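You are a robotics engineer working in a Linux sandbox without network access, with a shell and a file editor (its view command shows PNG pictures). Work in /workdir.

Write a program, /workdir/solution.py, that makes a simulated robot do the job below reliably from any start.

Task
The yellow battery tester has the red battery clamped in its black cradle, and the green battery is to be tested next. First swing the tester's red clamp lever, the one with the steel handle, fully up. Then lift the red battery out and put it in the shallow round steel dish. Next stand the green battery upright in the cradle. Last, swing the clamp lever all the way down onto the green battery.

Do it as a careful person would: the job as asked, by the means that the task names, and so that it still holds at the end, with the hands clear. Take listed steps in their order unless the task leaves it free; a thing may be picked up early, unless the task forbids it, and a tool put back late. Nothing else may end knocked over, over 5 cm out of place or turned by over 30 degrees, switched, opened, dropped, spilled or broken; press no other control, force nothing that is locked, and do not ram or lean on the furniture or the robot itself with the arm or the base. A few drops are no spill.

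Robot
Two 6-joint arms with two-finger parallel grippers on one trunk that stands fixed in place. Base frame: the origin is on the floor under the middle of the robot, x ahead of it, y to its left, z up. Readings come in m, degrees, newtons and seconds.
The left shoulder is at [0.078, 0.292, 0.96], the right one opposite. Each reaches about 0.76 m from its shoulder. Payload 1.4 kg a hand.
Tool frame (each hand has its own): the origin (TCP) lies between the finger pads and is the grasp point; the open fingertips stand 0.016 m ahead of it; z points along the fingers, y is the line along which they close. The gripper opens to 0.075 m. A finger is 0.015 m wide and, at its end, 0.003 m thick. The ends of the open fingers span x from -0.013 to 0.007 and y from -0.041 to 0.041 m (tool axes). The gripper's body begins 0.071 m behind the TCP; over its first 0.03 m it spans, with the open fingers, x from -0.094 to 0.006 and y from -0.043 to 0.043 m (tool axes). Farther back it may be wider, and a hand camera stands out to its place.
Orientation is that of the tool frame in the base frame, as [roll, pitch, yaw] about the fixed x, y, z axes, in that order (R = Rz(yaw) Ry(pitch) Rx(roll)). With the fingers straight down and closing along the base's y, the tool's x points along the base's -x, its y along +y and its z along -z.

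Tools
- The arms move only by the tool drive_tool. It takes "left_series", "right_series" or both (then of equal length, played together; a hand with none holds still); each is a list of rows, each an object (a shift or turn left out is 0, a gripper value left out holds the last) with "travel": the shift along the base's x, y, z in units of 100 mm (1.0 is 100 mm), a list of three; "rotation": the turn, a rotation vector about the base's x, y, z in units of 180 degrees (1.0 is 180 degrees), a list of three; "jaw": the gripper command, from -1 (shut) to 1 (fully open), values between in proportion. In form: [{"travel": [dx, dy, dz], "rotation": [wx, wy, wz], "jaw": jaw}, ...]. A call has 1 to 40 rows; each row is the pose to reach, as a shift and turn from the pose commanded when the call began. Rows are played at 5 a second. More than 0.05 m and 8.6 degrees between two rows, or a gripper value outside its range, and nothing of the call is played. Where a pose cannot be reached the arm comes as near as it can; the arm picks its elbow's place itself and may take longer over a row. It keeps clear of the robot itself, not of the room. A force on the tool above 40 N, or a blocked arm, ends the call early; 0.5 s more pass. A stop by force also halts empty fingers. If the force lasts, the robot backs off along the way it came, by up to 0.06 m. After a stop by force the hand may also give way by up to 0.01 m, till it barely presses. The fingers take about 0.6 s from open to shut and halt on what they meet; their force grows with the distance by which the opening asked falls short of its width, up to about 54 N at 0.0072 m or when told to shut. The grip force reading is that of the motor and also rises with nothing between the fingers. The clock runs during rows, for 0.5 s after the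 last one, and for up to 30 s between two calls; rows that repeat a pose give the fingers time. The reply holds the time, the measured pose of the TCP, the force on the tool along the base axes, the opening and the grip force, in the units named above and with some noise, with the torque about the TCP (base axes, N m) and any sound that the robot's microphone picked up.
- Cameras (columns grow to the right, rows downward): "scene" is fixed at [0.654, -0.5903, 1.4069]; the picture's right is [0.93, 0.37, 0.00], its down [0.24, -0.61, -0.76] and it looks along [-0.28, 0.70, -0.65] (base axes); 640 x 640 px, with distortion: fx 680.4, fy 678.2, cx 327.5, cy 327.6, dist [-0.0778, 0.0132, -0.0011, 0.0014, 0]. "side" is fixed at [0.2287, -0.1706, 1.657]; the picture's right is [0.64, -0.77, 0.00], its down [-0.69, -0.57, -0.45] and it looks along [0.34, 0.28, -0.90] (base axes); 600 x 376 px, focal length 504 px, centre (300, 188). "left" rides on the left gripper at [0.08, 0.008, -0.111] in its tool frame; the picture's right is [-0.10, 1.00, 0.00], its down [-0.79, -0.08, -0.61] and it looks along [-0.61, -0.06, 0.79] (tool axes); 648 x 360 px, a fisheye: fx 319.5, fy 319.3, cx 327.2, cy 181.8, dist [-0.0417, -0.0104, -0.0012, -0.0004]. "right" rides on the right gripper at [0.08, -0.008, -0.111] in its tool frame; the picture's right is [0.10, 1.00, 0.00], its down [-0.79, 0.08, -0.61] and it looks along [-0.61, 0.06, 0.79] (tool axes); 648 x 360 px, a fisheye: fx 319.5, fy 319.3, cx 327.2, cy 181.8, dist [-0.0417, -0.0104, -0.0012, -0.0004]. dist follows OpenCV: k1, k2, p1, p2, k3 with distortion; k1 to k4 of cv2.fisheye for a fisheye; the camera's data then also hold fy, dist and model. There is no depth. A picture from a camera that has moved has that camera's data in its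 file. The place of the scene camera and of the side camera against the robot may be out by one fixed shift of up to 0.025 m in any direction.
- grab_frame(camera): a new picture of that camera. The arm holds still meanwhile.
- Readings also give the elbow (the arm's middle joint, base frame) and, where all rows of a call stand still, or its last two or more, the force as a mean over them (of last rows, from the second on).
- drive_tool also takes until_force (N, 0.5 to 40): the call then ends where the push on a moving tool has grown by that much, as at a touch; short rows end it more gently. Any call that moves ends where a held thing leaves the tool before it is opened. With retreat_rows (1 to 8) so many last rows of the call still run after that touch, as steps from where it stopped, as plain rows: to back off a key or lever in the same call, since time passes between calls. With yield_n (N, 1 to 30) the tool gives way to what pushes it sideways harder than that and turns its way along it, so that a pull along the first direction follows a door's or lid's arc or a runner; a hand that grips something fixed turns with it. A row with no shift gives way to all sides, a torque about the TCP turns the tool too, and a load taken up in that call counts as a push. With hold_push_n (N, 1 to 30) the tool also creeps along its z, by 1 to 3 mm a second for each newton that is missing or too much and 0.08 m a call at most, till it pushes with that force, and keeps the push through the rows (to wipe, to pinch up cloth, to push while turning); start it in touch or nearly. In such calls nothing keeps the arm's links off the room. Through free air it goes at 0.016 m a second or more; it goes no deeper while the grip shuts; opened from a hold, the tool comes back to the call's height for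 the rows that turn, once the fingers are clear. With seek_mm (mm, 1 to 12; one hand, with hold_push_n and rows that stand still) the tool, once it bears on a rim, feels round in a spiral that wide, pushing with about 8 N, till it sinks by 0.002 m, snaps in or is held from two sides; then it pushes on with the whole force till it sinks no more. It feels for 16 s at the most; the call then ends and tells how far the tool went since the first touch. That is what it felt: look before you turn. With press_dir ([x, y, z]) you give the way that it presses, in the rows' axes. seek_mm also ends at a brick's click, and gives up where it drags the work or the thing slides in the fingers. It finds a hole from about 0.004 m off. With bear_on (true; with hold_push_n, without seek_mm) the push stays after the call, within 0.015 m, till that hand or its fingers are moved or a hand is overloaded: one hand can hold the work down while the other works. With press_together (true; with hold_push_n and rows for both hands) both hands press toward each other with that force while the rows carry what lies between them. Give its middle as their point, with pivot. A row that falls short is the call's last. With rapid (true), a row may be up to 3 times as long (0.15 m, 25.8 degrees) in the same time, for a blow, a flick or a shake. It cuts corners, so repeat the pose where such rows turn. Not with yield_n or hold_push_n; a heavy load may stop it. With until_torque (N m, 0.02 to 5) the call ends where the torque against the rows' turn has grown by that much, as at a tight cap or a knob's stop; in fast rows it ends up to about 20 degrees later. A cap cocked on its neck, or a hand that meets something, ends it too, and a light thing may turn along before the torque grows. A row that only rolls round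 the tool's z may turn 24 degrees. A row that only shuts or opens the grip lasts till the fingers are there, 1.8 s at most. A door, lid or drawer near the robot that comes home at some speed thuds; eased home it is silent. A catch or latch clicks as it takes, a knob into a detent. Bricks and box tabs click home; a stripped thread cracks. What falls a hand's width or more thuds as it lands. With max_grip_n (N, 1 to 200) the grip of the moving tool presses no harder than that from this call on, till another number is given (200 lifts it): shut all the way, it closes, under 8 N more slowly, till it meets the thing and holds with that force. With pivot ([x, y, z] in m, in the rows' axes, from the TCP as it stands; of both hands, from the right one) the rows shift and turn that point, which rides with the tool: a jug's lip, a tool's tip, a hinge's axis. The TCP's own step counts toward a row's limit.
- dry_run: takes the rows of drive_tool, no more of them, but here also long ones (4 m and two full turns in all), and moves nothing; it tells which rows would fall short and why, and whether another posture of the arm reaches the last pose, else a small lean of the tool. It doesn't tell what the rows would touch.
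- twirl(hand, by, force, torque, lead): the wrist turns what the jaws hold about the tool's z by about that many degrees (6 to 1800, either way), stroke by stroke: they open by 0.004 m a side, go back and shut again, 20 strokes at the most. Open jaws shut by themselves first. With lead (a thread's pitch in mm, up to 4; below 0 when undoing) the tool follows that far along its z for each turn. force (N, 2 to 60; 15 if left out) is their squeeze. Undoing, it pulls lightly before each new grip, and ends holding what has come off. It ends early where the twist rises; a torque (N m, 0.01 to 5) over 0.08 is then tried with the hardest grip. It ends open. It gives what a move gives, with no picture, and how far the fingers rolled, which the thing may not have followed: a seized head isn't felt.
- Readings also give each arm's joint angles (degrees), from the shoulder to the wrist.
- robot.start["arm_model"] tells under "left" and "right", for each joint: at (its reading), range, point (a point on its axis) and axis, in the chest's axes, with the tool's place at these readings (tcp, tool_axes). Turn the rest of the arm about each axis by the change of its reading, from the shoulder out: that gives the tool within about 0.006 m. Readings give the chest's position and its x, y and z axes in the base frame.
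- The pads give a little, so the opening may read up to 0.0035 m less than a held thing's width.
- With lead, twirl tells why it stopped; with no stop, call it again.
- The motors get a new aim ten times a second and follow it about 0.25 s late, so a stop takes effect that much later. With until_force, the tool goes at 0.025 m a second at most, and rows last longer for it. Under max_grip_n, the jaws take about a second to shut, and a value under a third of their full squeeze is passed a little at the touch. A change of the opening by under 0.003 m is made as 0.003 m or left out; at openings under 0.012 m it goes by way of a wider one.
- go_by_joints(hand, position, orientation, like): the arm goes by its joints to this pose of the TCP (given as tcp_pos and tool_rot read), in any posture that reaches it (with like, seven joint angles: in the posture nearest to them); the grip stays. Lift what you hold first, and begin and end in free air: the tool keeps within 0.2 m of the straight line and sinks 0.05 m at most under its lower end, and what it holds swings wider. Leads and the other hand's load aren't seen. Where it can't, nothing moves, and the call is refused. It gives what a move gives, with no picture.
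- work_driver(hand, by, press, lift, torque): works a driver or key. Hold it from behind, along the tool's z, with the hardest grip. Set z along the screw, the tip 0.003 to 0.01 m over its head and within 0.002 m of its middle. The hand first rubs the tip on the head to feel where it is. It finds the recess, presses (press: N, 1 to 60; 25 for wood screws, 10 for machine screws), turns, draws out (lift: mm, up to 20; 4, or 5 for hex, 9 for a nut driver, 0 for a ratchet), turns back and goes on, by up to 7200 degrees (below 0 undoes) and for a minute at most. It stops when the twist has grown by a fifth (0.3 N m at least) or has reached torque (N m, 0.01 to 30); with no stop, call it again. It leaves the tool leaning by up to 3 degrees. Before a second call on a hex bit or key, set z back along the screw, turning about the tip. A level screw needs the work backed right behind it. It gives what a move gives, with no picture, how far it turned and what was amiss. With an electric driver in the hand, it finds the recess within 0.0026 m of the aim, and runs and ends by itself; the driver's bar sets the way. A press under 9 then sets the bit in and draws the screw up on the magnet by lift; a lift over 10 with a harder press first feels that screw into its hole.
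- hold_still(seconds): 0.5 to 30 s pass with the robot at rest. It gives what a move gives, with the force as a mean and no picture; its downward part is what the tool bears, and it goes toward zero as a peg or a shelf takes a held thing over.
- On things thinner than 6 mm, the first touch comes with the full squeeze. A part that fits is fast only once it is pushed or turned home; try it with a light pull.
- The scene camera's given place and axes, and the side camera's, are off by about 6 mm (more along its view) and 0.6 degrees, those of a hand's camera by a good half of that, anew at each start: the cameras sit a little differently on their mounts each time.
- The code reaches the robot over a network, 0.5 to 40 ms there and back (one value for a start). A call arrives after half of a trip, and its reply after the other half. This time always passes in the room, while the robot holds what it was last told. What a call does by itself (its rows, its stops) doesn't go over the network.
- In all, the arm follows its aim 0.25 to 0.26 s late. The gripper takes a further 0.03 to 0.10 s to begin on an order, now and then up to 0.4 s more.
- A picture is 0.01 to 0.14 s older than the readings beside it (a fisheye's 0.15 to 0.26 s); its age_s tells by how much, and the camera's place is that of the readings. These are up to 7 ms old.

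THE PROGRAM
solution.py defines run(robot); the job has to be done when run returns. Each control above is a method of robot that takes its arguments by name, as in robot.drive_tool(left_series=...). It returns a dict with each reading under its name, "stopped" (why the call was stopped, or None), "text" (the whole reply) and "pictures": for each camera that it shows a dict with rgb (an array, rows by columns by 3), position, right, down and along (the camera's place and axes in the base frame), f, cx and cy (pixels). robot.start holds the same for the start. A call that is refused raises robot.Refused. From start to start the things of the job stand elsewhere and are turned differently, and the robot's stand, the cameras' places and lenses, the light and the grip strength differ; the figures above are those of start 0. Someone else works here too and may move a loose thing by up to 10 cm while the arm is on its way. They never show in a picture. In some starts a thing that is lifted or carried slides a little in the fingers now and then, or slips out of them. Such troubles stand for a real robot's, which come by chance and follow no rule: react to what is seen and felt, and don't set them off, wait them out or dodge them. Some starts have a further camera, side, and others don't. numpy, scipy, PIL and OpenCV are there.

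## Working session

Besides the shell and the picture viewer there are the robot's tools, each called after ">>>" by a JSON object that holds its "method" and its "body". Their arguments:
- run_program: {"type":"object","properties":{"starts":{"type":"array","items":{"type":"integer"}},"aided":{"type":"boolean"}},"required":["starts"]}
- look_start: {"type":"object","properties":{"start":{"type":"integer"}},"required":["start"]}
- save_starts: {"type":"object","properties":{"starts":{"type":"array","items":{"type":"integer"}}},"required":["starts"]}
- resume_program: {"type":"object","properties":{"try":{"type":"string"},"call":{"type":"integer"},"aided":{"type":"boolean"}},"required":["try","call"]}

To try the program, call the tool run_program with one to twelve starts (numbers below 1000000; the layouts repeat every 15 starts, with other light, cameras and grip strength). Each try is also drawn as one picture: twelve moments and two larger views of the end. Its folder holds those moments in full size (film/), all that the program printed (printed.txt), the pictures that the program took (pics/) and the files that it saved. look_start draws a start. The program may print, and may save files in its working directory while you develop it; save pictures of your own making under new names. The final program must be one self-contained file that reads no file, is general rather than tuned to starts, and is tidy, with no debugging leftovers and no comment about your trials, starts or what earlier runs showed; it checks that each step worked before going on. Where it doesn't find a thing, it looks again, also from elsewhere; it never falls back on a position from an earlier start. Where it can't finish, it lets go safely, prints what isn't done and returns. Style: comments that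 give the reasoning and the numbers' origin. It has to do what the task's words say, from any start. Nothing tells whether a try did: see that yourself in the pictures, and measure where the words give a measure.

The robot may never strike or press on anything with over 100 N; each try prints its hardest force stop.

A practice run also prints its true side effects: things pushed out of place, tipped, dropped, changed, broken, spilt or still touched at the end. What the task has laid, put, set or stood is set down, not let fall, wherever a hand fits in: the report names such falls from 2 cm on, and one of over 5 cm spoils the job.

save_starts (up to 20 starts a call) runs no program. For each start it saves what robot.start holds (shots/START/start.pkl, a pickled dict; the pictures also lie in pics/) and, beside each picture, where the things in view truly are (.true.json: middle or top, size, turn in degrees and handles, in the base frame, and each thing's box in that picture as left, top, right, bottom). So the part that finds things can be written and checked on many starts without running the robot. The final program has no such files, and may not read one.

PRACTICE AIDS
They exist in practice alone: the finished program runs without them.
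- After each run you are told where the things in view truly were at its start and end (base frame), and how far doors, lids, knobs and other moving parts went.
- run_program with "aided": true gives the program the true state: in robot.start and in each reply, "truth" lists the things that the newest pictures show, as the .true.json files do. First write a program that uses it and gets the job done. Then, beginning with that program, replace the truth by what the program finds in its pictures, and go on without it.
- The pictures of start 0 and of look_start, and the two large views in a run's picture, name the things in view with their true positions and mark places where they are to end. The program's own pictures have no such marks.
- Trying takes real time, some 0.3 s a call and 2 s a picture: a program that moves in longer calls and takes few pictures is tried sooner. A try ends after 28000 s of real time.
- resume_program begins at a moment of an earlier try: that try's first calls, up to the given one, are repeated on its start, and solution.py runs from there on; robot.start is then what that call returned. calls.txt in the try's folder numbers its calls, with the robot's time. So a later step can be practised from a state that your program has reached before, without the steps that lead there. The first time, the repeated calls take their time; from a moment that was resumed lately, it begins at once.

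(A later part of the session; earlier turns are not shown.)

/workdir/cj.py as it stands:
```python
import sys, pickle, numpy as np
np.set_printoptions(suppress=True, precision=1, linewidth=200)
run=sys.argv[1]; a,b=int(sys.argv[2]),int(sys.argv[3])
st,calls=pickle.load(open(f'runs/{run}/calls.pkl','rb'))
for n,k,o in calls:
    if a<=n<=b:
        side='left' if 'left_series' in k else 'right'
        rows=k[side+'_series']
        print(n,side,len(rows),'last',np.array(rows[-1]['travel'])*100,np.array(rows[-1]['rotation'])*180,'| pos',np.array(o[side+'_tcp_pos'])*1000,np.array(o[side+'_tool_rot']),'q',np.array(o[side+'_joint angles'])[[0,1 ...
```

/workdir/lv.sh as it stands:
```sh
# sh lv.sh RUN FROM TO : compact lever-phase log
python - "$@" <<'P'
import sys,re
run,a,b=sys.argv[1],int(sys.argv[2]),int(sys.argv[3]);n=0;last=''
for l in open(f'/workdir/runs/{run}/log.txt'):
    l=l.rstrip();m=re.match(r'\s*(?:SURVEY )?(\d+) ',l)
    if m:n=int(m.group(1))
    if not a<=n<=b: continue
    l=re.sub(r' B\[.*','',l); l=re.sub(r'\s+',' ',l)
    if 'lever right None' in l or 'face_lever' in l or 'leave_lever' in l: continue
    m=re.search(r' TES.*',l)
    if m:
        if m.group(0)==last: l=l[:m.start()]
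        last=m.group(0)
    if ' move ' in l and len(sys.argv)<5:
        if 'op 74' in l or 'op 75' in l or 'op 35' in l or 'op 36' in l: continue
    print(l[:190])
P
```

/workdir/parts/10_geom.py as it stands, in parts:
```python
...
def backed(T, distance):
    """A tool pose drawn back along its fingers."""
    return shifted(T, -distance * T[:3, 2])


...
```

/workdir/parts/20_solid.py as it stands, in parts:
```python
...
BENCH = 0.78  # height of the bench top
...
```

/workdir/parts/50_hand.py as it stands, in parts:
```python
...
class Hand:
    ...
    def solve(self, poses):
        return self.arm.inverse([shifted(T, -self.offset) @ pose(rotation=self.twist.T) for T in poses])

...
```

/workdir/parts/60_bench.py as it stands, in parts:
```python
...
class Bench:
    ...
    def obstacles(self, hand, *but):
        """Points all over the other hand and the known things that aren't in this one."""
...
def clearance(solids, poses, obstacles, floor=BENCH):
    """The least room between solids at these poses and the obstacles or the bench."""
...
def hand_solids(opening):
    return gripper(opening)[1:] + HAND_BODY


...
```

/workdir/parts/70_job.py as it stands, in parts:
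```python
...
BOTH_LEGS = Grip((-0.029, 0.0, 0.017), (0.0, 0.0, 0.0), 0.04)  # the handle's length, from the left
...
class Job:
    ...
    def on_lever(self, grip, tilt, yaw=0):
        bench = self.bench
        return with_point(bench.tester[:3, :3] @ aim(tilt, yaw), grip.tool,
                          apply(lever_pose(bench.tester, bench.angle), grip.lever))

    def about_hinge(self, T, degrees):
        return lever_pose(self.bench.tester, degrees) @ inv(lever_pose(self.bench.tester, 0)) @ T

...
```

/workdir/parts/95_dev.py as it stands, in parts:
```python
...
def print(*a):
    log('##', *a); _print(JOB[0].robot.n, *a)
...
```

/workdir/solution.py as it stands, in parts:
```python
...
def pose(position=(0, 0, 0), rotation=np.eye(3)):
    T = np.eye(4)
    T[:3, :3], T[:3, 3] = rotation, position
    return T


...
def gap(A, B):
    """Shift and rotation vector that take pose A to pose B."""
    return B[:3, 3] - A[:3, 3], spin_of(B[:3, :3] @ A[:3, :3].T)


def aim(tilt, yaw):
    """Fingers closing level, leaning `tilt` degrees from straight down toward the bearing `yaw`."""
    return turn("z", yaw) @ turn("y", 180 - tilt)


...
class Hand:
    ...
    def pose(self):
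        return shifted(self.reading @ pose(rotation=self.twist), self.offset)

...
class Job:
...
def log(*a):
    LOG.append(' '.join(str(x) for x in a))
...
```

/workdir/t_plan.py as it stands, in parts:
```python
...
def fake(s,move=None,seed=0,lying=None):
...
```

View /workdir/runs/017_start29/film.png

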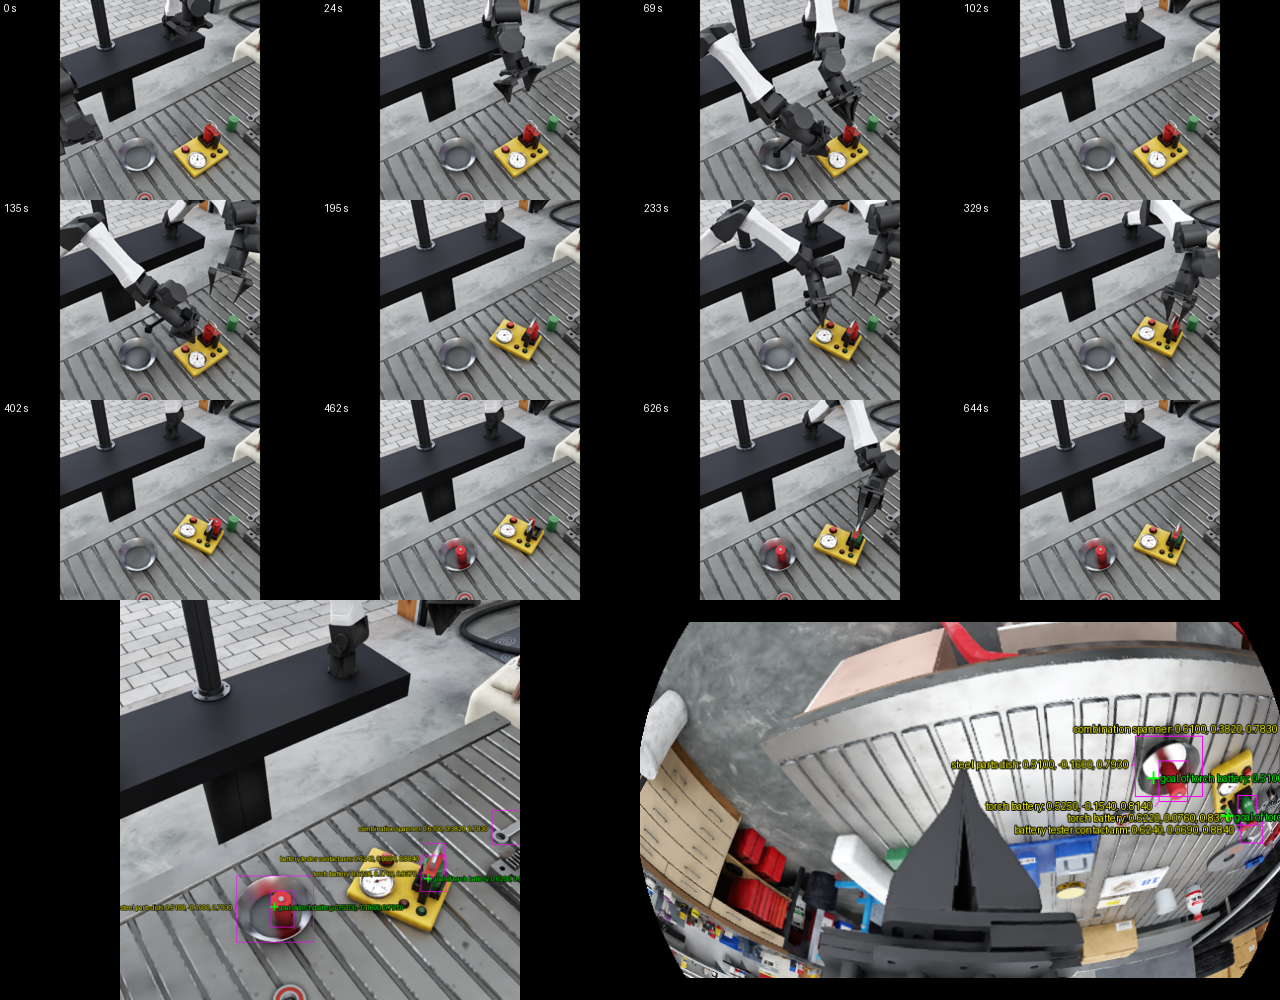

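```bash
cd /workdir && python cj.py 017_start29 66 76; head -30 exp/e1.py exp/e2.py exp/e3.py | cut -c1-200; cat > t_side.py <<'E'
from t_plan import *
for s in range(15):
    j=fake(s);b=j.bench;h=j.left
    ob=b.obstacles(h,'lever')
    print(s,b.tester[:2,3].round(3),(b.cells['green']-b.tester)[:2,3].round(3))
    if b.tester[0,3]<.54: continue
    for yaw in (-90,-84,-76,-68):
        row=[]
        for tilt in (40,46,54,62,70,78,84):
            T=j.on_lever(BOTH_LEGS,tilt,yaw)
            q,sp=h.solve([T,j.about_hinge(T,15)])
            c=clearance(hand_solids(.064),[T,backed(T,.04),j.about_hinge(T,15)],ob,BENCH-.008)
            row.append('%d:%s/%3.0f'%(tilt,' '.join('%3.0f'%np.degrees(a[2]) if x>-9 else ' --' for a,x in zip(q,sp)),c*1000))
        print('   ',yaw,' | '.join(row))
E
python t_side.py
```

```text
67 left 7 last [  7.8 -22.4  -4.2] [-1.  -0.4  0.2] | pos [598.2  55.9 904.7] [170.9  72.2 103.7] q [ 13.1  44.   87.8 -13.8  39.9 -25.1] F [-4.6, 1.4, 0.8] None
68 left 3 last [0. 0. 0.] [0. 0. 0.] | pos [598.8  55.8 905.6] [170.6  72.3 103.5] q [ 13.1  44.   87.6 -13.7  39.9 -25.1] F [-3.6, 1.1, 1.9] None
69 left 3 last [-6.3  1.1 -3.1] [-0.5  3.2 -0.6] | pos [598.9  56.7 905.6] [172.5  72.2 105.5] q [ 13.   44.1  87.3 -13.1  39.9 -24.8] F [-5.9, 0.5, -0.5] None
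70 left 3 last [-0.9  1.7 -0.7] [-0.2  1.4  0.3] | pos [600.   57.6 905.6] [174.2  71.8 107.3] q [ 12.9  44.2  86.5 -11.8  40.  -24.8] F [-3.8, 0.9, 0.2] None
71 left 3 last [-0.1  1.4 -0.6] [0.1 1.4 0.3] | pos [600.4  58.8 905.7] [175.6  71.4 108.8] q [ 12.8  44.3  85.8 -10.6  40.1 -24.9] F [-5.3, 0.1, 1.0] None
72 left 3 last [-1.   1.3 -0.5] [0.1 1.3 0.2] | pos [600.6  59.1 905.7] [177.   71.2 110.3] q [ 12.8  44.4  85.5  -9.9  40.3 -24.7] F [-5.3, 0.6, 0.6] None
73 left 3 last [-1.1  0.7 -0.6] [-0.1  1.3  0.3] | pos [601.2  59.4 905.9] [179.5  71.1 113. ] q [ 12.7  44.5  85.   -9.3  40.2 -24.1] F [-4.0, -0.3, -0.2] None
74 left 3 last [-0.9  0.2 -0.3] [-0.3  1.6  0.4] | pos [600.7  59.5 907.6] [-171.3   70.8  122.8] q [ 12.6  44.6  84.3  -8.6  40.2 -21. ] F [-2.3, -0.3, 0.8] None
75 left 4 last [-2.2 -0.5  1.4] [-1.2  3.6  1.2] | pos [599.8  59.3 909.4] [-164.    69.9  130.4] q [ 12.5  44.7  83.4  -7.3  40.2 -18.7] F [-1.9, 0.5, 0.4] None
76 left 3 last [-2.5 -0.3  1.6] [-0.8  3.4  0.8] | pos [603.1  60.7 910.8] [-166.7   70.2  127.9] q [ 12.4  44.9  82.9  -7.3  40.4 -19.5] F [-3.0, 0.0, -0.7] None
==> exp/e1.py <==
def work(j):
    j.withdraw(); j.survey(); b=j.bench; j.face_lever(); j.hold_tester()
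    h=j.left
    j.pinch_lever(HANDLE, 60-b.angle, 200, (0.003,0.011))
    hinge=lever_pose(b.tester,0); start=h.pose
    def look():
        out=''
        for c in ('scene','side','right','left'):
            if c in j.robot.start['pictures']:
                j.robot.grab_frame(camera=c); out+=' |'+c[:2]+tstr(j.robot).split(' B[')[0]
        log('      ',j.robot.n,out)
    look()
    for k in range(1,9):
        h.move(hinge @ pose(rotation=turn("y", 3*k)) @ inv(hinge) @ start, step=0.003, touching=True); look()
Job.work=work

==> exp/e2.py <==
def work(j):
    j.withdraw(); j.survey(); b=j.bench; j.face_lever(); j.hold_tester()
    h=j.left
    for x,z,tilt in ((-.040,.024,62),(-.032,.021,62),(-.025,.019,64)):
        log('#### pinch',x,z,tilt)
        j.pinch_lever(np.array([[x,0,z],[0,0,0]]), tilt, 200, (0.003,0.011))
        start=h.pose; j.robot.grab_frame(camera='left')
        for k in range(1,5):
            h.move(pose(start[:3,3],b.tester[:3,:3]@turn("y", 2.5*k)@b.tester[:3,:3].T@start[:3,:3]), step=0.003, touching=True)
            j.robot.grab_frame(camera='left'); log('      ',j.robot.n,tstr(j.robot).split(' B[')[0])
        j.leave_lever()
        if b.angle>5: break
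Job.work=work

==> exp/e3.py <==
HOLD_SPOT=np.array([-0.018,-0.106,0.0222])
def work(j):
    j.withdraw(); j.survey(); b=j.bench; j.face_lever()
    h=j.left
    T=lever_pose(b.tester,1.2)@pose((-.029,0,.016),aim(70,-72))
    far=b.tester@pose((-.02,.07,.17),aim(40,-60))
    j.travel(h,far,WIDEST); j.sight(h)
    j.hold_tester(10)
    h.go(shifted(backed(T,.05),.02*UP),within=.004); j.sight(h,False)
    h.go(backed(T,.03),within=.003,opening=.062); j.sight(h,False)
    h.go(T,step=.005,within=.002); j.sight(h,False); h.grip()
    start=h.pose; h.lag*=0
    def look():
        out=''
        for c in ('scene','left'):
            j.robot.grab_frame(camera=c); out+=' |'+c[:2]+tstr(j.robot)
        log('      ',j.robot.n,out,'R',h.reply['right_tcp_pos'])
    look()
    for k in range(1,10):
        h.move(h.pose,push=np.zeros(3),twist=b.tester[:3,1]*.15*k); look()
        if [t for t in j.robot.truth.values() if 'contact arm' in t['name']][0]['now']>4: break
    h.release(); look()
Job.work=work
0 [0.6   0.074] [0.001 0.094]
    -90 40: --  --/  2 | 46: --  --/  2 | 54: --  --/  5 | 62: --  --/  7 | 70: 20  --/  9 | 78: 43  --/  3 | 84: 58  34/ -4
    -84 40: --  --/  3 | 46: --  --/  4 | 54: 14  --/  3 | 62: 40  --/  5 | 70: 53  --/  7 | 78: 65  38/  3 | 84: 73  58/ -5
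    -76 40: --  --/  3 | 46: 27  --/  2 | 54: 48  --/  4 | 62: 61  --/  5 | 70: 71  42/  6 | 78: 79  61/  4 | 84: 84  72/ -4
    -68 40: 26  --/  2 | 46: 46  --/  2 | 54: 61  --/  5 | 62: 72  38/  4 | 70: 81  59/  7 | 78: 88  73/  8 | 84: 92  81/  2
1 [0.5   0.143] [-0.144  0.148]
2 [ 0.549 -0.039] [0.001 0.119]
    -90 40: --  --/  2 | 46: --  --/  2 | 54: 35  --/  5 | 62: 51  --/  7 | 70: 63  34/ -4 | 78: 72  58/-15 | 84: 78  68/-16
    -84 40: --  --/  3 | 46: 28  --/  4 | 54: 50  --/  3 | 62: 63  16/  5 | 70: 73  52/ -5 | 78: 81  68/-16 | 84: 85  75/-16
    -76 40: 21  --/  3 | 46: 46  --/  2 | 54: 62  --/  4 | 62: 73  47/  5 | 70: 82  64/ -4 | 78: 89  77/-12 | 84: 92  83/-13
    -68 40: 39  --/  2 | 46: 55  --/  2 | 54: 70  33/  5 | 62: 80  58/  4 | 70: 89  73/  4 | 78: 95  83/  1 | 84: 98  89/  1
3 [0.549 0.011] [0.001 0.119]
    -90 40: --  --/  2 | 46: 30  --/  2 | 54: 46  --/  5 | 62: 57  --/  7 | 70: 67  38/ -4 | 78: 76  61/-15 | 84: 83  73/-16
    -84 40: 30  --/  3 | 46: 45  --/  4 | 54: 59  --/  3 | 62: 69  35/  5 | 70: 78  57/ -5 | 78: 85  72/-16 | 84: 90  81/-16
    -76 40: 45  --/  3 | 46: 57  --/  2 | 54: 70  30/  4 | 62: 79  55/  5 | 70: 88  70/ -4 | 78: 94  82/-12 | 84: 97  88/-13
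    -68 40: 54  --/  2 | 46: 65  --/  2 | 54: 77  47/  5 | 62: 87  65/  4 | 70: 95  79/  4 | 78:101  89/  1 | 84:104  95/  1
4 [0.5   0.154] [-0.034  0.147]
5 [0.55  0.102] [-0.078  0.086]
    -90 40: 38  --/  2 | 46: 45  --/  2 | 54: 52  --/  5 | 62: 57  --/  7 | 70: 62  --/  9 | 78: 69  40/ 10 | 84: 77  59/ 11
    -84 40: 49  --/  3 | 46: 56  --/  4 | 54: 64  --/  3 | 62: 71  33/  5 | 70: 77  52/  7 | 78: 85  67/ 10 | 84: 92  80/ 11
    -76 40: 60  --/  3 | 46: 67  --/  2 | 54: 76  40/  4 | 62: 83  57/  5 | 70: 91  71/  6 | 78: 98  83/  9 | 84:102  92/ 10
    -68 40: 67  --/  2 | 46: 75  36/  2 | 54: 84  56/  5 | 62: 93  70/  4 | 70:100  82/  7 | 78:106  93/  3 | 84:109  99/  1
6 [0.45  0.118] [-0.074 -0.008]
7 [0.5   0.038] [-0.04   0.196]
8 [0.5   0.092] [-0.073  0.073]
9 [0.549 0.161] [0.001 0.119]
    -90 40: 42  --/  2 | 46: 46  --/  2 | 54: 49  --/  5 | 62: 51  --/  7 | 70: 51  --/ -4 | 78: 47  --/-15 | 84: --  --/-16
    -84 40: 53  --/  3 | 46: 57  --/  4 | 54: 62  --/  3 | 62: 67  --/  5 | 70: 71  37/ -5 | 78: 75  50/-16 | 84: 82  62/-16
    -76 40: 63  --/  3 | 46: 69  --/  2 | 54: 75  38/  4 | 62: 82  53/  5 | 70: 88  65/ -4 | 78: 95  78/-12 | 84:101  88/-13
    -68 40: 71  --/  2 | 46: 77  39/  2 | 54: 85  56/  5 | 62: 92  69/  4 | 70: 99  80/  4 | 78:106  91/  1 | 84:109  98/  1
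10 [0.5   0.178] [-0.03   0.147]
11 [0.499 0.061] [0.001 0.119]
12 [0.5   0.095] [-0.029  0.149]
13 [0.599 0.111] [0.001 0.119]
    -90 40: --  --/  2 | 46: --  --/  2 | 54: --  --/  5 | 62: --  --/  7 | 70: --  --/ -4 | 78: 26  --/-15 | 84: 43  --/-16
    -84 40: --  --/  3 | 46: --  --/  4 | 54: 19  --/  3 | 62: 40  --/  5 | 70: 51  --/ -5 | 78: 62  25/-16 | 84: 72  54/-16
    -76 40: --  --/  3 | 46: 35  --/  2 | 54: 50  --/  4 | 62: 61  --/  5 | 70: 71  40/ -4 | 78: 80  60/-12 | 84: 85  72/-13
    -68 40: 37  --/  2 | 46: 51  --/  2 | 54: 64  --/  5 | 62: 74  40/  4 | 70: 83  60/  4 | 78: 90  74/  1 | 84: 93  82/  1
14 [0.599 0.061] [0.001 0.119]
    -90 40: --  --/  2 | 46: --  --/  2 | 54: --  --/  5 | 62: --  --/  7 | 70: 27  --/ -4 | 78: 46  --/-15 | 84: 60  41/-16
    -84 40: --  --/  3 | 46: --  --/  4 | 54: --  --/  3 | 62: 41  --/  5 | 70: 54  --/ -5 | 78: 66  41/-16 | 84: 73  59/-16
    -76 40: --  --/  3 | 46: 24  --/  2 | 54: 48  --/  4 | 62: 61  --/  5 | 70: 71  42/ -4 | 78: 79  62/-12 | 84: 83  72/-13
    -68 40: 21  --/  2 | 46: 45  --/  2 | 54: 61  --/  5 | 62: 72  38/  4 | 70: 81  59/  4 | 78: 88  73/  1 | 84: 91  80/  1
```

```bash
cd /workdir && sh lv.sh 017_start29 247 301 | grep -v "loc red\|loc green\|find_cells\|dish s" | cut -c1-170 | grep -v "op 3[0-9]\.\|op 4[0-9]\." ; python - <<'E'
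from t_plan import *
j=fake(0);a=j.left.arm
print(a.points.round(3),a.axes.round(2),a.tool[:3,3].round(3))
E
```

```text
 247 scene loc tester sh 0.97 n 293 d [ 0.2 -0.2 0. ] [-0. 0. -0.1] LEV 99.0
 247 lever scene [99.24, 0.96] LEV 99.0
SURVEY 247 tester [595.1 93.5 780. ] -67.7 lev 99.2 {'red': (array([ 211.5, -153.2, 33.1]), 1), 'green': (array([ 1. , 0.6, 55.1]), 0)} dish [ 211.7 -166.4 0. ] cpu 44
## Step: swing the lever down
 249 left loc tester sh 0.94 n 188 d [ 6.1 7.9 -6.7] [ 1.8 -0.8 0.5] LEV 99.0 TES [0.555, 0.062, 0.826] -158.0 t0
 249 lever left [98.02, 0.95] LEV 99.0
 > stroke [25]
 > take_lever []
 251 left loc tester sh 0.76 n 111 d [-1.1 -6.1 2.3] [-0.4 0.5 -0.3] LEV 99.0
 253 left loc tester sh 0.71 n 116 d [ 1.4 -1.9 0.7] [-0.3 -0.4 -0.9] LEV 99.0
 259 grip 16.8 F 58.5
 260 t559 l move [ 6.3 1.4 146.8] err [0.3 0.8 3.3] [ 0. -0.4 0.3] F [-0. -1. 2.] My 0.03 op 16.8 str [ 0. 0.5 0. 0. -0.3 0. ]
 261 t560 l move [ 6.3 1.6 147.1] err [0.1 0.1 0.3] [ 0. -0. -0.] F [ 2. -2. 1.] My 0.07 op 16.8 str
 265 left loc tester sh 0.93 n 197 d [10.7 1.7 -4.4] [ 0.8 -0.1 2.9] LEV 64.6 TES [0.566, 0.054, 0.826] -156.0 t0
 265 lever left [63.46, 0.9] LEV 64.6
 > stroke [25]
 > take_lever []
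 267 left loc tester sh 0.87 n 151 d [ 1. -4.2 1.9] [-0.5 0.1 -0.5] LEV 64.6
 271 left loc tester sh 0.80 n 162 d [0.9 0.5 1.9] [-0. -0.2 -0.1] LEV 64.6
 277 grip 17.1 F 58.6
 278 t594 l move [ -8.6 4.7 127. ] err [2.5 0.3 3.6] [ 0.4 -1. 0.4] F [-0. 0. 2.] My -0.06 op 17.1 str [-0.1 0.3 0.1 0. -0.6 0.5]
 279 t596 l move [ -8.6 4.8 127.2] err [ 0.1 -0. 0.2] [ 0. -0.1 0.1] F [-2. -0. -0.] My -0.08 op 17.1 str
 283 left loc tester sh 0.96 n 197 d [11.3 -2.7 -3.7] [0.5 0.1 2.8] LEV 30.7 TES [0.58, 0.047, 0.826] -154.0 t0
 283 lever left [30.33, 0.95] LEV 30.7
 > stroke [-1.8]
 > take_lever []
 285 left loc tester sh 0.85 n 140 d [ 2.7 -1.5 2.7] [-0.8 -0.2 -0.2] LEV 30.7
 289 left loc tester sh 0.81 n 156 d [1.6 0.4 1.4] [-0.1 -0.1 -0.1] LEV 30.7
 292 grip 7.0 F 59.2
 293 t624 l move [ -5.2 2.9 124.1] err [ 2.8 -0.1 2.7] [ 0.4 -0.9 0.3] F [ 6. -2. 0.] My -0.13 op 7.0 str [-0.1 0. 0.3 0. -0.7 0.3]
 294 t626 l move [ -7.1 -0.2 113.9] err [ 0.7 -3.2 0.3] [ 0.9 -1. 0.3] F [ 0. -0. 8.] My -0.01 op 7.0 str [-0. 3. 1.7 5.7 0.3 1.1]
 295 t627 l move [ -6.9 0.3 117.4] err [ 0.6 -0. 3.5] [-0.3 -0.7 -0.2] F [ 1. -1. 1.] My 0.13 op 7.0 str
 > withdraw []
 301 scene loc tester sh 0.97 n 300 d [ 32. -21.3 0.2] [-0. -0. 5.5] LEV 1.2
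 301 lever scene [-1.63, 0.91] LEV 1.2
SURVEY 301 tester [627.1 72.2 780. ] -62.2 lev -1.6 {'red': (array([ 161.9, -191.2, 33.1]), 2), 'green': (array([ 0.5, 1.1, 55.8]), 0)} dish [ 160.9 -204.4 0. ] cpu 53
## Done.
[[0.06  0.3   0.919]
 [0.078 0.292 0.96 ]
 [0.1   0.282 1.223]
 [0.327 0.179 1.265]
 [0.362 0.163 1.191]
 [0.325 0.18  1.156]] [[ 0.    0.   -1.  ]
 [ 0.41  0.91  0.  ]
 [ 0.41  0.91  0.  ]
 [ 0.41  0.91  0.  ]
 [ 0.91 -0.41 -0.01]
 [ 0.01 -0.01  1.  ]] [0.28  0.181 1.026]
```

```bash
cd /workdir && python cj.py 017_start29 18 19;python cj.py 017_start29 61 62;python cj.py 017_start29 106 107; python cj.py 017_start19 17 18; python cj.py 017_start6 18 19; echo; python cj.py 017_start0 58 59;  python cj.py 017_start0 78 79; echo; python cj.py 017_start29 258 261;python cj.py 017_start29 277 279; grep -h "blocked" runs/*/log.txt | sort | uniq -c | cut -c1-200
```

```text
18 right 5 last [ -4.8  -1.1 -14.6] [-0.6 -1.1  0.4] | pos [607.4 -51.4 815.3] [-172.8   52.9 -120.3] q [ 19.5  52.3  80.5  -1.8  65.5 -25.3] F [-0.2, 0.0, 1.7] None
19 right 5 last [-50.1 -19.1 -71.4] [-5.8 13.  -0.8] | pos [606.  -46.5 811.9] [-172.5   53.1 -119.8] q [ 20.   52.8  80.8  -2.8  65.7 -25.1] F [-2.4, -0.7, 9.8] None
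61 right 5 last [ -4.2  -3.  -15.6] [-0.5  0.7 -0.1] | pos [581.4   5.3 814.8] [-175.    51.7 -137.1] q [29.4 51.1 83.1 -5.9 84.5 -8.3] F [-0.5, 0.8, 2.0] None
62 right 5 last [-46.1 -25.1 -69. ] [-6.6 11.6 -0.1] | pos [581.2   5.9 811.8] [-174.8   52.2 -137. ] q [29.5 51.3 83.9 -7.4 84.5 -8.3] F [-0.6, 0.8, 10.1] None
106 right 5 last [ -4.   -3.6 -16.1] [-0.5  0.8 -0.1] | pos [502.3  23.4 814.5] [-172.9   50.2  171.2] q [ 45.9  53.5  73.1  25.3 133.8  46.4] F [-1.7, -0.4, 2.4] None
107 right 4 last [-35.2 -28.7 -62. ] [-5.1 10.9  0.7] | pos [506.5  20.6 811.4] [-174.2   50.2  169.9] q [ 45.2  53.6  73.7  23.7 133.3  46.3] F [-2.5, -0.4, 13.8] None
17 right 5 last [ -3.9  -2.2 -13.5] [-0.6  0.6 -0.1] | pos [499.2  48.3 823.7] [ 178.1   53.9 -132. ] q [ 35.5  42.   99.5 -14.6  78.1  -7.5] F [-0.5, -0.2, 1.3] None
18 right 5 last [-39.  -29.2 -61.9] [-8.  10.2 -0.4] | pos [499.1  50.  820.5] [ 178.3   54.2 -131.8] q [ 35.7  42.6  99.7 -15.7  78.2  -7.4] F [-1.3, -1.2, 9.4] None
18 right 5 last [ -2.5  -5.2 -14.9] [-1.   0.4 -0.4] | pos [431.8  63.4 814.2] [ 179.3   51.1 -143.8] q [ 46.1  36.6 110.2 -17.6  97.    6.2] F [0.7, 0.8, 2.4] None
19 right 5 last [-35.  -36.1 -56. ] [-8.9  8.9  0.2] | pos [433.2  63.1 811.2] [ 180.    51.5 -143.4] q [ 46.1  37.2 110.5 -18.8  97.4   5.9] F [0.0, 0.1, 11.6] None

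58 right 5 last [ -5.6  -1.4 -16.7] [-0.2  1.1  0.4] | pos [578.   21.9 812.7] [-178.9   50.2 -142.2] q [31.1 53.  78.7 -1.8 85.9 -4.3] F [-5.6, -3.1, 4.0] None
59 right 5 last [-47.6 -29.4 -72.7] [-7.7 12.4 -0.2] | pos [584.3  26.2 815.5] [-179.    52.2 -142.3] q [31.  53.7 78.2 -4.  85.7 -4.1] F [0.4, -0.7, 0.4] stopped in row 5 (right hand): the arm w
78 right 5 last [ -2.9  -2.6 -14.5] [-0.3  0.8  0.2] | pos [579.8  19.8 813.1] [-178.2   50.2 -142. ] q [30.9 53.1 78.5 -1.7 86.4 -4.5] F [-2.0, -1.4, 1.7] None
79 right 5 last [-48.6 -27.5 -72.9] [-7.6 12.3 -0.1] | pos [586.4  24.3 816.4] [-177.9   52.3 -141.6] q [31.  53.6 78.2 -4.  86.3 -4.5] F [0.8, 1.6, -0.7] stopped in row 5 (right hand): the arm w

258 left 3 last [-3.4 -9.6 17.5] [-1.5 -0.9 -0.8] | pos [605.3  49.4 942.2] [175.2  45.8 107.3] q [ 18.7  58.1  34.2  52.6  58.1 -41.6] F [-5.5, 1.6, -1.4] None
259 left 3 last [0. 0. 0.] [0. 0. 0.] | pos [605.5  49.3 942.4] [175.2  45.9 107.5] q [ 18.7  58.1  34.1  52.6  58.1 -41.5] F [-2.4, 1.6, -0.1] None
260 left 38 last [-12.   35.4 -14.8] [-31.1 -12.2   0.9] | pos [593.5  80.2 937.3] [158.8  79.2  92.5] q [  9.5  39.5  95.6 -27.3  34.8 -18.8] F [-0.2, -0.7, 2.0] None
261 left 3 last [1.  0.4 4.3] [ 0.  -0.5  0.3] | pos [593.6  80.3 937.6] [158.7  79.2  92.4] q [  9.5  39.5  95.7 -27.5  34.9 -18.6] F [2.3, -1.6, 0.8] None
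277 left 3 last [0. 0. 0.] [0. 0. 0.] | pos [606.2  68.7 934.6] [174.9  45.1 109.6] q [ 17.1  54.   43.4  47.6  59.2 -41.2] F [4.9, -1.3, 0.5] None
278 left 36 last [ -8.7  25.2 -27.8] [-30.8 -11.8   0.3] | pos [599.8  90.7 917.7] [162.7  77.8  98.5] q [  8.8  41.4  95.7 -27.3  36.7 -19.8] F [-0.4, 0.2, 2.3] None
279 left 3 last [2.4 0.3 3.1] [ 0.4 -0.9  0.4] | pos [599.9  90.7 917.9] [162.3  77.8  98.2] q [  8.8  41.4  95.8 -27.5  36.7 -19.7] F [-1.7, -0.4, -0.1] None
      1       ! stopped in row 14 (right hand): the arm was blocked (hand on something outside); the commanded pose is now the measured one
      1       ! stopped in row 15 (right hand): the arm was blocked (hand on something outside); the commanded pose is now the measured one
      8       ! stopped in row 16 (right hand): the arm was blocked (hand on something outside); the commanded pose is now the measured one
      1       ! stopped in row 17 (right hand): the arm was blocked (hand on something outside); the commanded pose is now the measured one
     10       ! stopped in row 5 (right hand): the arm was blocked (hand on something outside); the commanded pose is now the measured one
      1 ## Trouble: the right arm didn't finish a move (stopped in row 14 (right hand): the arm was blocked (hand on something outside); the commanded pose is now the measured one)
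      1 ## Trouble: the right arm didn't finish a move (stopped in row 15 (right hand): the arm was blocked (hand on something outside); the commanded pose is now the measured one)
      8 ## Trouble: the right arm didn't finish a move (stopped in row 16 (right hand): the arm was blocked (hand on something outside); the commanded pose is now the measured one)
      1 ## Trouble: the right arm didn't finish a move (stopped in row 17 (right hand): the arm was blocked (hand on something outside); the commanded pose is now the measured one)
     10 ## Trouble: the right arm didn't finish a move (stopped in row 5 (right hand): the arm was blocked (hand on something outside); the commanded pose is now the measured one)
```

```bash
cd /workdir && cat > exp/e4.py <<'E'
def work(j):
    h=j.right; res=[]
    for y in (-.3,-.15,0.):
      for z in (.83,.89):
        for tilt in (20,45,62):
          for yaw in (0,30,60,85):
            lo,hi=.16,.40; why=''
            for _ in range(6):
                x=(lo+hi)/2; T=pose((x,y,z),aim(tilt,yaw))
                mid=pose((.42,y,z),aim(tilt,yaw))
                rows=[{'travel':(10*d).tolist(),'rotation':(w/np.pi).tolist()} for d,w in (gap(h.reading,mid),gap(h.reading,T))]
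                t=j.robot.r.dry_run(right_series=rows)['text']
                if not res and _<3: log(t)
                if 'row 2' in t or 'rows' in t and 'short' in t and 'row 1' not in t: lo=x; why=t
                else: hi=x
            res.append((y,z,tilt,yaw,hi,why)); log(y,z,tilt,yaw,round(hi,3),why[:150].replace('\n',' '))
    pickle.dump(res,open('body.pkl','wb'))
Job.work=work
E
cat parts/[0-9]*.py exp/e4.py > solution.py
```

```text
(no output)
```

>>> {"method": "run_program", "body": {"starts": [6], "aided": true}}

```text
start 6: the program ran to its end; ended at 9 s after 432 calls; force stops 0; side effects: none; picture: runs/018_start6/film.png
truly, at the start (base frame, m): battery tester contact arm middle [0.459, 0.118, 0.884], turned to 1.1 degrees (shut 0.0, open 100.0); torch battery middle [0.449, 0.118, 0.837], turned -90.0 degrees; steel parts dish middle [0.287, -0.153, 0.793], turned 179.0 degrees; torch battery middle [0.376, 0.11, 0.81], turned 9.0 degrees; battery tester cradle top [0.45, 0.118, 0.807], turned -90.0 degrees; dry ball bearing middle [0.5, -0.163, 0.787], turned -90.0 degrees; bearing packer lid middle [0.596, -0.268, 0.827], turned to -0.0 degrees (shut 0.0, open 100.0); bearing packer lever middle [0.598, -0.368, 0.876], turned to -0.0 degrees (shut 0.0, open 14.0); bearing packer middle [0.62, -0.313, 0.809], turned -90.0 degrees; battery tester test button middle [0.437, 0.034, 0.811], slid to -0.0 (shut 0.0, open 0.005); battery tester middle [0.47, 0.074, 0.826], turned -90.0 degrees; sanding block middle [0.49, -0.58, 0.797], turned -90.0 degrees; new spark plug middle [0.56, 0.282, 0.829], turned -90.0 degrees; polishing pad middle [0.6, -0.58, 0.794]; cylinder head middle [0.56, 0.327, 0.799], turned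 -90.0 degrees; old spark plug middle [0.56, 0.372, 0.829], turned -90.0 degrees
truly, at the end (base frame, m): battery tester contact arm middle [0.459, 0.118, 0.884], turned to 1.1 degrees (shut 0.0, open 100.0); torch battery middle [0.449, 0.118, 0.837], turned -90.0 degrees; steel parts dish middle [0.287, -0.153, 0.793], turned 179.0 degrees; torch battery middle [0.376, 0.11, 0.81], turned 9.0 degrees; battery tester cradle top [0.45, 0.118, 0.807], turned -90.0 degrees; dry ball bearing middle [0.5, -0.163, 0.787], turned -90.0 degrees; bearing packer lid middle [0.596, -0.268, 0.827], turned to -0.0 degrees (shut 0.0, open 100.0); bearing packer lever middle [0.598, -0.368, 0.876], turned to -0.0 degrees (shut 0.0, open 14.0); bearing packer middle [0.62, -0.313, 0.809], turned -90.0 degrees; battery tester test button middle [0.437, 0.034, 0.811], slid to -0.0 (shut 0.0, open 0.005); battery tester middle [0.47, 0.074, 0.826], turned -90.0 degrees; sanding block middle [0.49, -0.58, 0.797], turned -90.0 degrees; new spark plug middle [0.56, 0.282, 0.829], turned -90.0 degrees; polishing pad middle [0.6, -0.58, 0.794]; cylinder head middle [0.56, 0.327, 0.799], turned -90.0 degrees; old spark plug middle [0.56, 0.372, 0.829], turned -90.0 degrees
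truly, parts that move: battery tester contact arm turns from 0 (shut) to 100 (open) degrees: 1.1 at the start, 1.1 to 1.1 on the way, 1.1 at the end; bearing packer lid turns from 0 (shut) to 100 (open) degrees: -0 at the start, -0 to -0 on the way, -0 at the end; bearing packer lever turns from 0 (shut) to 14 (open) degrees: -0 at the start, -0 to -0 on the way, -0 at the end; battery tester test button slides from 0 (shut) to 5 (open) mm: -0 at the start, -0 to -0 on the way, -0 at the end
```

```bash
cd /workdir && cut -c1-230 runs/018_start6/log.txt | head -100
```

```text
every row is in reach
right hand would fall short: row 2 (row 2: the arm would meet the robot's body; short by 0.028 m and 0.0 degrees; no clear posture reaches the last pose from here; it does with the tool turned by [-20.0, 21.0, -7.0] degrees about 
every row is in reach
-0.3 0.83 20 0 0.246 right hand would fall short: row 2 (row 2: the arm would meet the robot's body; short by 0.005 m and 0.0 degrees; no clear posture reaches the last po
-0.3 0.83 20 30 0.205 right hand would fall short: row 2 (row 2: the arm would meet the robot's body; short by 0.004 m and 0.0 degrees; no clear posture reaches the last po
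-0.3 0.83 20 60 0.216 right hand would fall short: row 2 (row 2: the arm would meet the robot's body; short by 0.007 m and 0.0 degrees; no clear posture reaches the last po
-0.3 0.83 20 85 0.216 right hand would fall short: row 2 (row 2: the arm would meet the robot's body; short by 0.005 m and 0.0 degrees; no clear posture reaches the last po
-0.3 0.83 45 0 0.325 right hand would fall short: row 2 (row 2: the arm would meet the robot's body; short by 0.003 m and 0.0 degrees; no clear posture reaches the last po
-0.3 0.83 45 30 0.303 right hand would fall short: row 2 (row 2: the arm would meet the robot's body; short by 0.004 m and 0.0 degrees; no clear posture reaches the last po
-0.3 0.83 45 60 0.242 right hand would fall short: row 2 (row 2: the arm would meet the robot's body; short by 0.004 m and 0.0 degrees; no clear posture reaches the last po
-0.3 0.83 45 85 0.242 right hand would fall short: row 2 (row 2: joint 6 at its end (1 is at the shoulder); short by 0.008 m and 0.0 degrees; no clear posture reaches the l
-0.3 0.83 62 0 0.351 right hand would fall short: row 2 (row 2: joint 3 at its end (1 is at the shoulder); short by 0.004 m and 0.0 degrees; no clear posture reaches the l
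-0.3 0.83 62 30 0.303 right hand would fall short: row 2 (row 2: the arm would meet the robot's body; short by 0.006 m and 0.0 degrees; no clear posture reaches the last po
-0.3 0.83 62 60 0.246 right hand would fall short: row 2 (row 2: the arm would meet the robot's body; short by 0.006 m and 0.0 degrees; no clear posture reaches the last po
-0.3 0.83 62 85 0.4 right hand would fall short: row 2 (row 2: joint 6 at its end (1 is at the shoulder); short by 0.025 m and 1.0 degrees; no clear posture reaches the l
-0.3 0.89 20 0 0.265 right hand would fall short: row 2 (row 2: the arm would meet the robot's body; short by 0.004 m and 0.0 degrees; no clear posture reaches the last po
-0.3 0.89 20 30 0.19 right hand would fall short: row 2 (row 2: the arm would meet the robot's body; short by 0.004 m and 0.0 degrees; no clear posture reaches the last po
-0.3 0.89 20 60 0.194 right hand would fall short: row 2 (row 2: the arm would meet the robot's body; short by 0.007 m and 0.0 degrees; no clear posture reaches the last po
-0.3 0.89 20 85 0.19 right hand would fall short: row 2 (row 2: the arm would meet the robot's body; short by 0.007 m and 0.0 degrees; no clear posture reaches the last po
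-0.3 0.89 45 0 0.276 right hand would fall short: row 2 (row 2: the arm would meet the robot's body; short by 0.003 m and 0.0 degrees; no clear posture reaches the last po
-0.3 0.89 45 30 0.198 right hand would fall short: row 2 (row 2: the arm would meet the robot's body; short by 0.004 m and 0.0 degrees; no clear posture reaches the last po
-0.3 0.89 45 60 0.198 right hand would fall short: row 2 (row 2: the arm would meet the robot's body; short by 0.006 m and 0.0 degrees; no clear posture reaches the last po
-0.3 0.89 45 85 0.242 right hand would fall short: row 2 (row 2: joint 6 at its end (1 is at the shoulder); short by 0.008 m and 0.0 degrees; no clear posture reaches the l
-0.3 0.89 62 0 0.321 right hand would fall short: row 2 (row 2: the arm would meet the robot's body; short by 0.004 m and 0.0 degrees; no clear posture reaches the last po
-0.3 0.89 62 30 0.299 right hand would fall short: row 2 (row 2: the arm would meet the robot's body; short by 0.005 m and 0.0 degrees; no clear posture reaches the last po
-0.3 0.89 62 60 0.235 right hand would fall short: row 2 (row 2: joint 6 at its end (1 is at the shoulder); short by 0.008 m and 0.0 degrees; no clear posture reaches the l
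-0.3 0.89 62 85 0.4 right hand would fall short: row 2 (row 2: joint 6 at its end (1 is at the shoulder); short by 0.025 m and 1.0 degrees; no clear posture reaches the l
-0.15 0.83 20 0 0.182 right hand would fall short: row 2 (row 2: the arm would meet the robot's body; short by 0.003 m and 0.0 degrees; no clear posture reaches the last po
-0.15 0.83 20 30 0.205 right hand would fall short: row 2 (row 2: the arm would meet the robot's body; short by 0.004 m and 0.0 degrees; no clear posture reaches the last po
-0.15 0.83 20 60 0.216 right hand would fall short: row 2 (row 2: the arm would meet the robot's body; short by 0.007 m and 0.0 degrees; no clear posture reaches the last po
-0.15 0.83 20 85 0.216 right hand would fall short: row 2 (row 2: the arm would meet the robot's body; short by 0.005 m and 0.0 degrees; no clear posture reaches the last po
-0.15 0.83 45 0 0.325 right hand would fall short: row 2 (row 2: the arm would meet the robot's body; short by 0.003 m and 0.0 degrees; no clear posture reaches the last po
-0.15 0.83 45 30 0.303 right hand would fall short: row 2 (row 2: the arm would meet the robot's body; short by 0.004 m and 0.0 degrees; no clear posture reaches the last po
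-0.15 0.83 45 60 0.242 right hand would fall short: row 2 (row 2: the arm would meet the robot's body; short by 0.006 m and 0.0 degrees; no clear posture reaches the last po
-0.15 0.83 45 85 0.224 right hand would fall short: row 2 (row 2: the arm would meet the robot's body; short by 0.006 m and 0.0 degrees; no clear posture reaches the last po
-0.15 0.83 62 0 0.325 right hand would fall short: row 2 (row 2: the arm would meet the robot's body; short by 0.003 m and 0.0 degrees; no clear posture reaches the last po
-0.15 0.83 62 30 0.31 right hand would fall short: row 2 (row 2: joint 3 at its end (1 is at the shoulder); short by 0.003 m and 0.0 degrees; no clear posture reaches the l
-0.15 0.83 62 60 0.273 right hand would fall short: row 2 (row 2: joint 3 at its end (1 is at the shoulder); short by 0.005 m and 0.0 degrees; no clear posture reaches the l
-0.15 0.83 62 85 0.231 right hand would fall short: row 2 (row 2: the arm would meet the robot's body; short by 0.004 m and 0.0 degrees; no clear posture reaches the last po
-0.15 0.89 20 0 0.164 
-0.15 0.89 20 30 0.164 
-0.15 0.89 20 60 0.182 right hand would fall short: row 2 (row 2: the arm would meet the robot's body; short by 0.006 m and 0.0 degrees; no clear posture reaches the last po
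-0.15 0.89 20 85 0.164 
-0.15 0.89 45 0 0.164 
-0.15 0.89 45 30 0.209 right hand would fall short: row 2 (row 2: the arm would meet the robot's body; short by 0.004 m and 0.0 degrees; no clear posture reaches the last po
-0.15 0.89 45 60 0.194 right hand would fall short: row 2 (row 2: the arm would meet the robot's body; short by 0.006 m and 0.0 degrees; no clear posture reaches the last po
-0.15 0.89 45 85 0.164 
-0.15 0.89 62 0 0.318 right hand would fall short: row 2 (row 2: the arm would meet the robot's body; short by 0.007 m and 0.0 degrees; no clear posture reaches the last po
-0.15 0.89 62 30 0.299 right hand would fall short: row 2 (row 2: the arm would meet the robot's body; short by 0.005 m and 0.0 degrees; no clear posture reaches the last po
-0.15 0.89 62 60 0.242 right hand would fall short: row 2 (row 2: the arm would meet the robot's body; short by 0.003 m and 0.0 degrees; no clear posture reaches the last po
-0.15 0.89 62 85 0.175 right hand would fall short: row 2 (row 2: the arm would meet the robot's body; short by 0.005 m and 0.0 degrees; no clear posture reaches the last po
0.0 0.83 20 0 0.182 right hand would fall short: row 2 (row 2: the arm would meet the robot's body; short by 0.003 m and 0.0 degrees; no clear posture reaches the last po
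0.0 0.83 20 30 0.205 right hand would fall short: row 2 (row 2: the arm would meet the robot's body; short by 0.004 m and 0.0 degrees; no clear posture reaches the last po
0.0 0.83 20 60 0.216 right hand would fall short: row 2 (row 2: the arm would meet the robot's body; short by 0.006 m and 0.0 degrees; no clear posture reaches the last po
0.0 0.83 20 85 0.216 right hand would fall short: row 2 (row 2: the arm would meet the robot's body; short by 0.005 m and 0.0 degrees; no clear posture reaches the last po
0.0 0.83 45 0 0.325 right hand would fall short: row 2 (row 2: the arm would meet the robot's body; short by 0.003 m and 0.0 degrees; no clear posture reaches the last po
0.0 0.83 45 30 0.303 right hand would fall short: row 2 (row 2: the arm would meet the robot's body; short by 0.004 m and 0.0 degrees; no clear posture reaches the last po
0.0 0.83 45 60 0.242 right hand would fall short: row 2 (row 2: the arm would meet the robot's body; short by 0.006 m and 0.0 degrees; no clear posture reaches the last po
0.0 0.83 45 85 0.224 right hand would fall short: row 2 (row 2: the arm would meet the robot's body; short by 0.006 m and 0.0 degrees; no clear posture reaches the last po
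0.0 0.83 62 0 0.325 right hand would fall short: row 2 (row 2: the arm would meet the robot's body; short by 0.003 m and 0.0 degrees; no clear posture reaches the last po
0.0 0.83 62 30 0.303 right hand would fall short: row 2 (row 2: the arm would meet the robot's body; short by 0.006 m and 0.0 degrees; no clear posture reaches the last po
0.0 0.83 62 60 0.246 right hand would fall short: row 2 (row 2: the arm would meet the robot's body; short by 0.006 m and 0.0 degrees; no clear posture reaches the last po
0.0 0.83 62 85 0.231 right hand would fall short: row 2 (row 2: the arm would meet the robot's body; short by 0.004 m and 0.0 degrees; no clear posture reaches the last po
0.0 0.89 20 0 0.288 right hand would fall short: row 2 (row 2: the arm would meet the other arm; short by 0.004 m and 0.0 degrees; no clear posture reaches the last pose 
0.0 0.89 20 30 0.164 
0.0 0.89 20 60 0.164 
0.0 0.89 20 85 0.164 
0.0 0.89 45 0 0.164 
0.0 0.89 45 30 0.164 
0.0 0.89 45 60 0.164 
0.0 0.89 45 85 0.164 
0.0 0.89 62 0 0.321 right hand would fall short: row 2 (row 2: the arm would meet the robot's body; short by 0.004 m and 0.0 degrees; no clear posture reaches the last po
0.0 0.89 62 30 0.299 right hand would fall short: row 2 (row 2: the arm would meet the robot's body; short by 0.005 m and 0.0 degrees; no clear posture reaches the last po
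0.0 0.89 62 60 0.239 right hand would fall short: row 2 (row 2: the arm would meet the robot's body; short by 0.007 m and 0.0 degrees; no clear posture reaches the last po
0.0 0.89 62 85 0.175 right hand would fall short: row 2 (row 2: the arm would meet the robot's body; short by 0.005 m and 0.0 degrees; no clear posture reaches the last po
```

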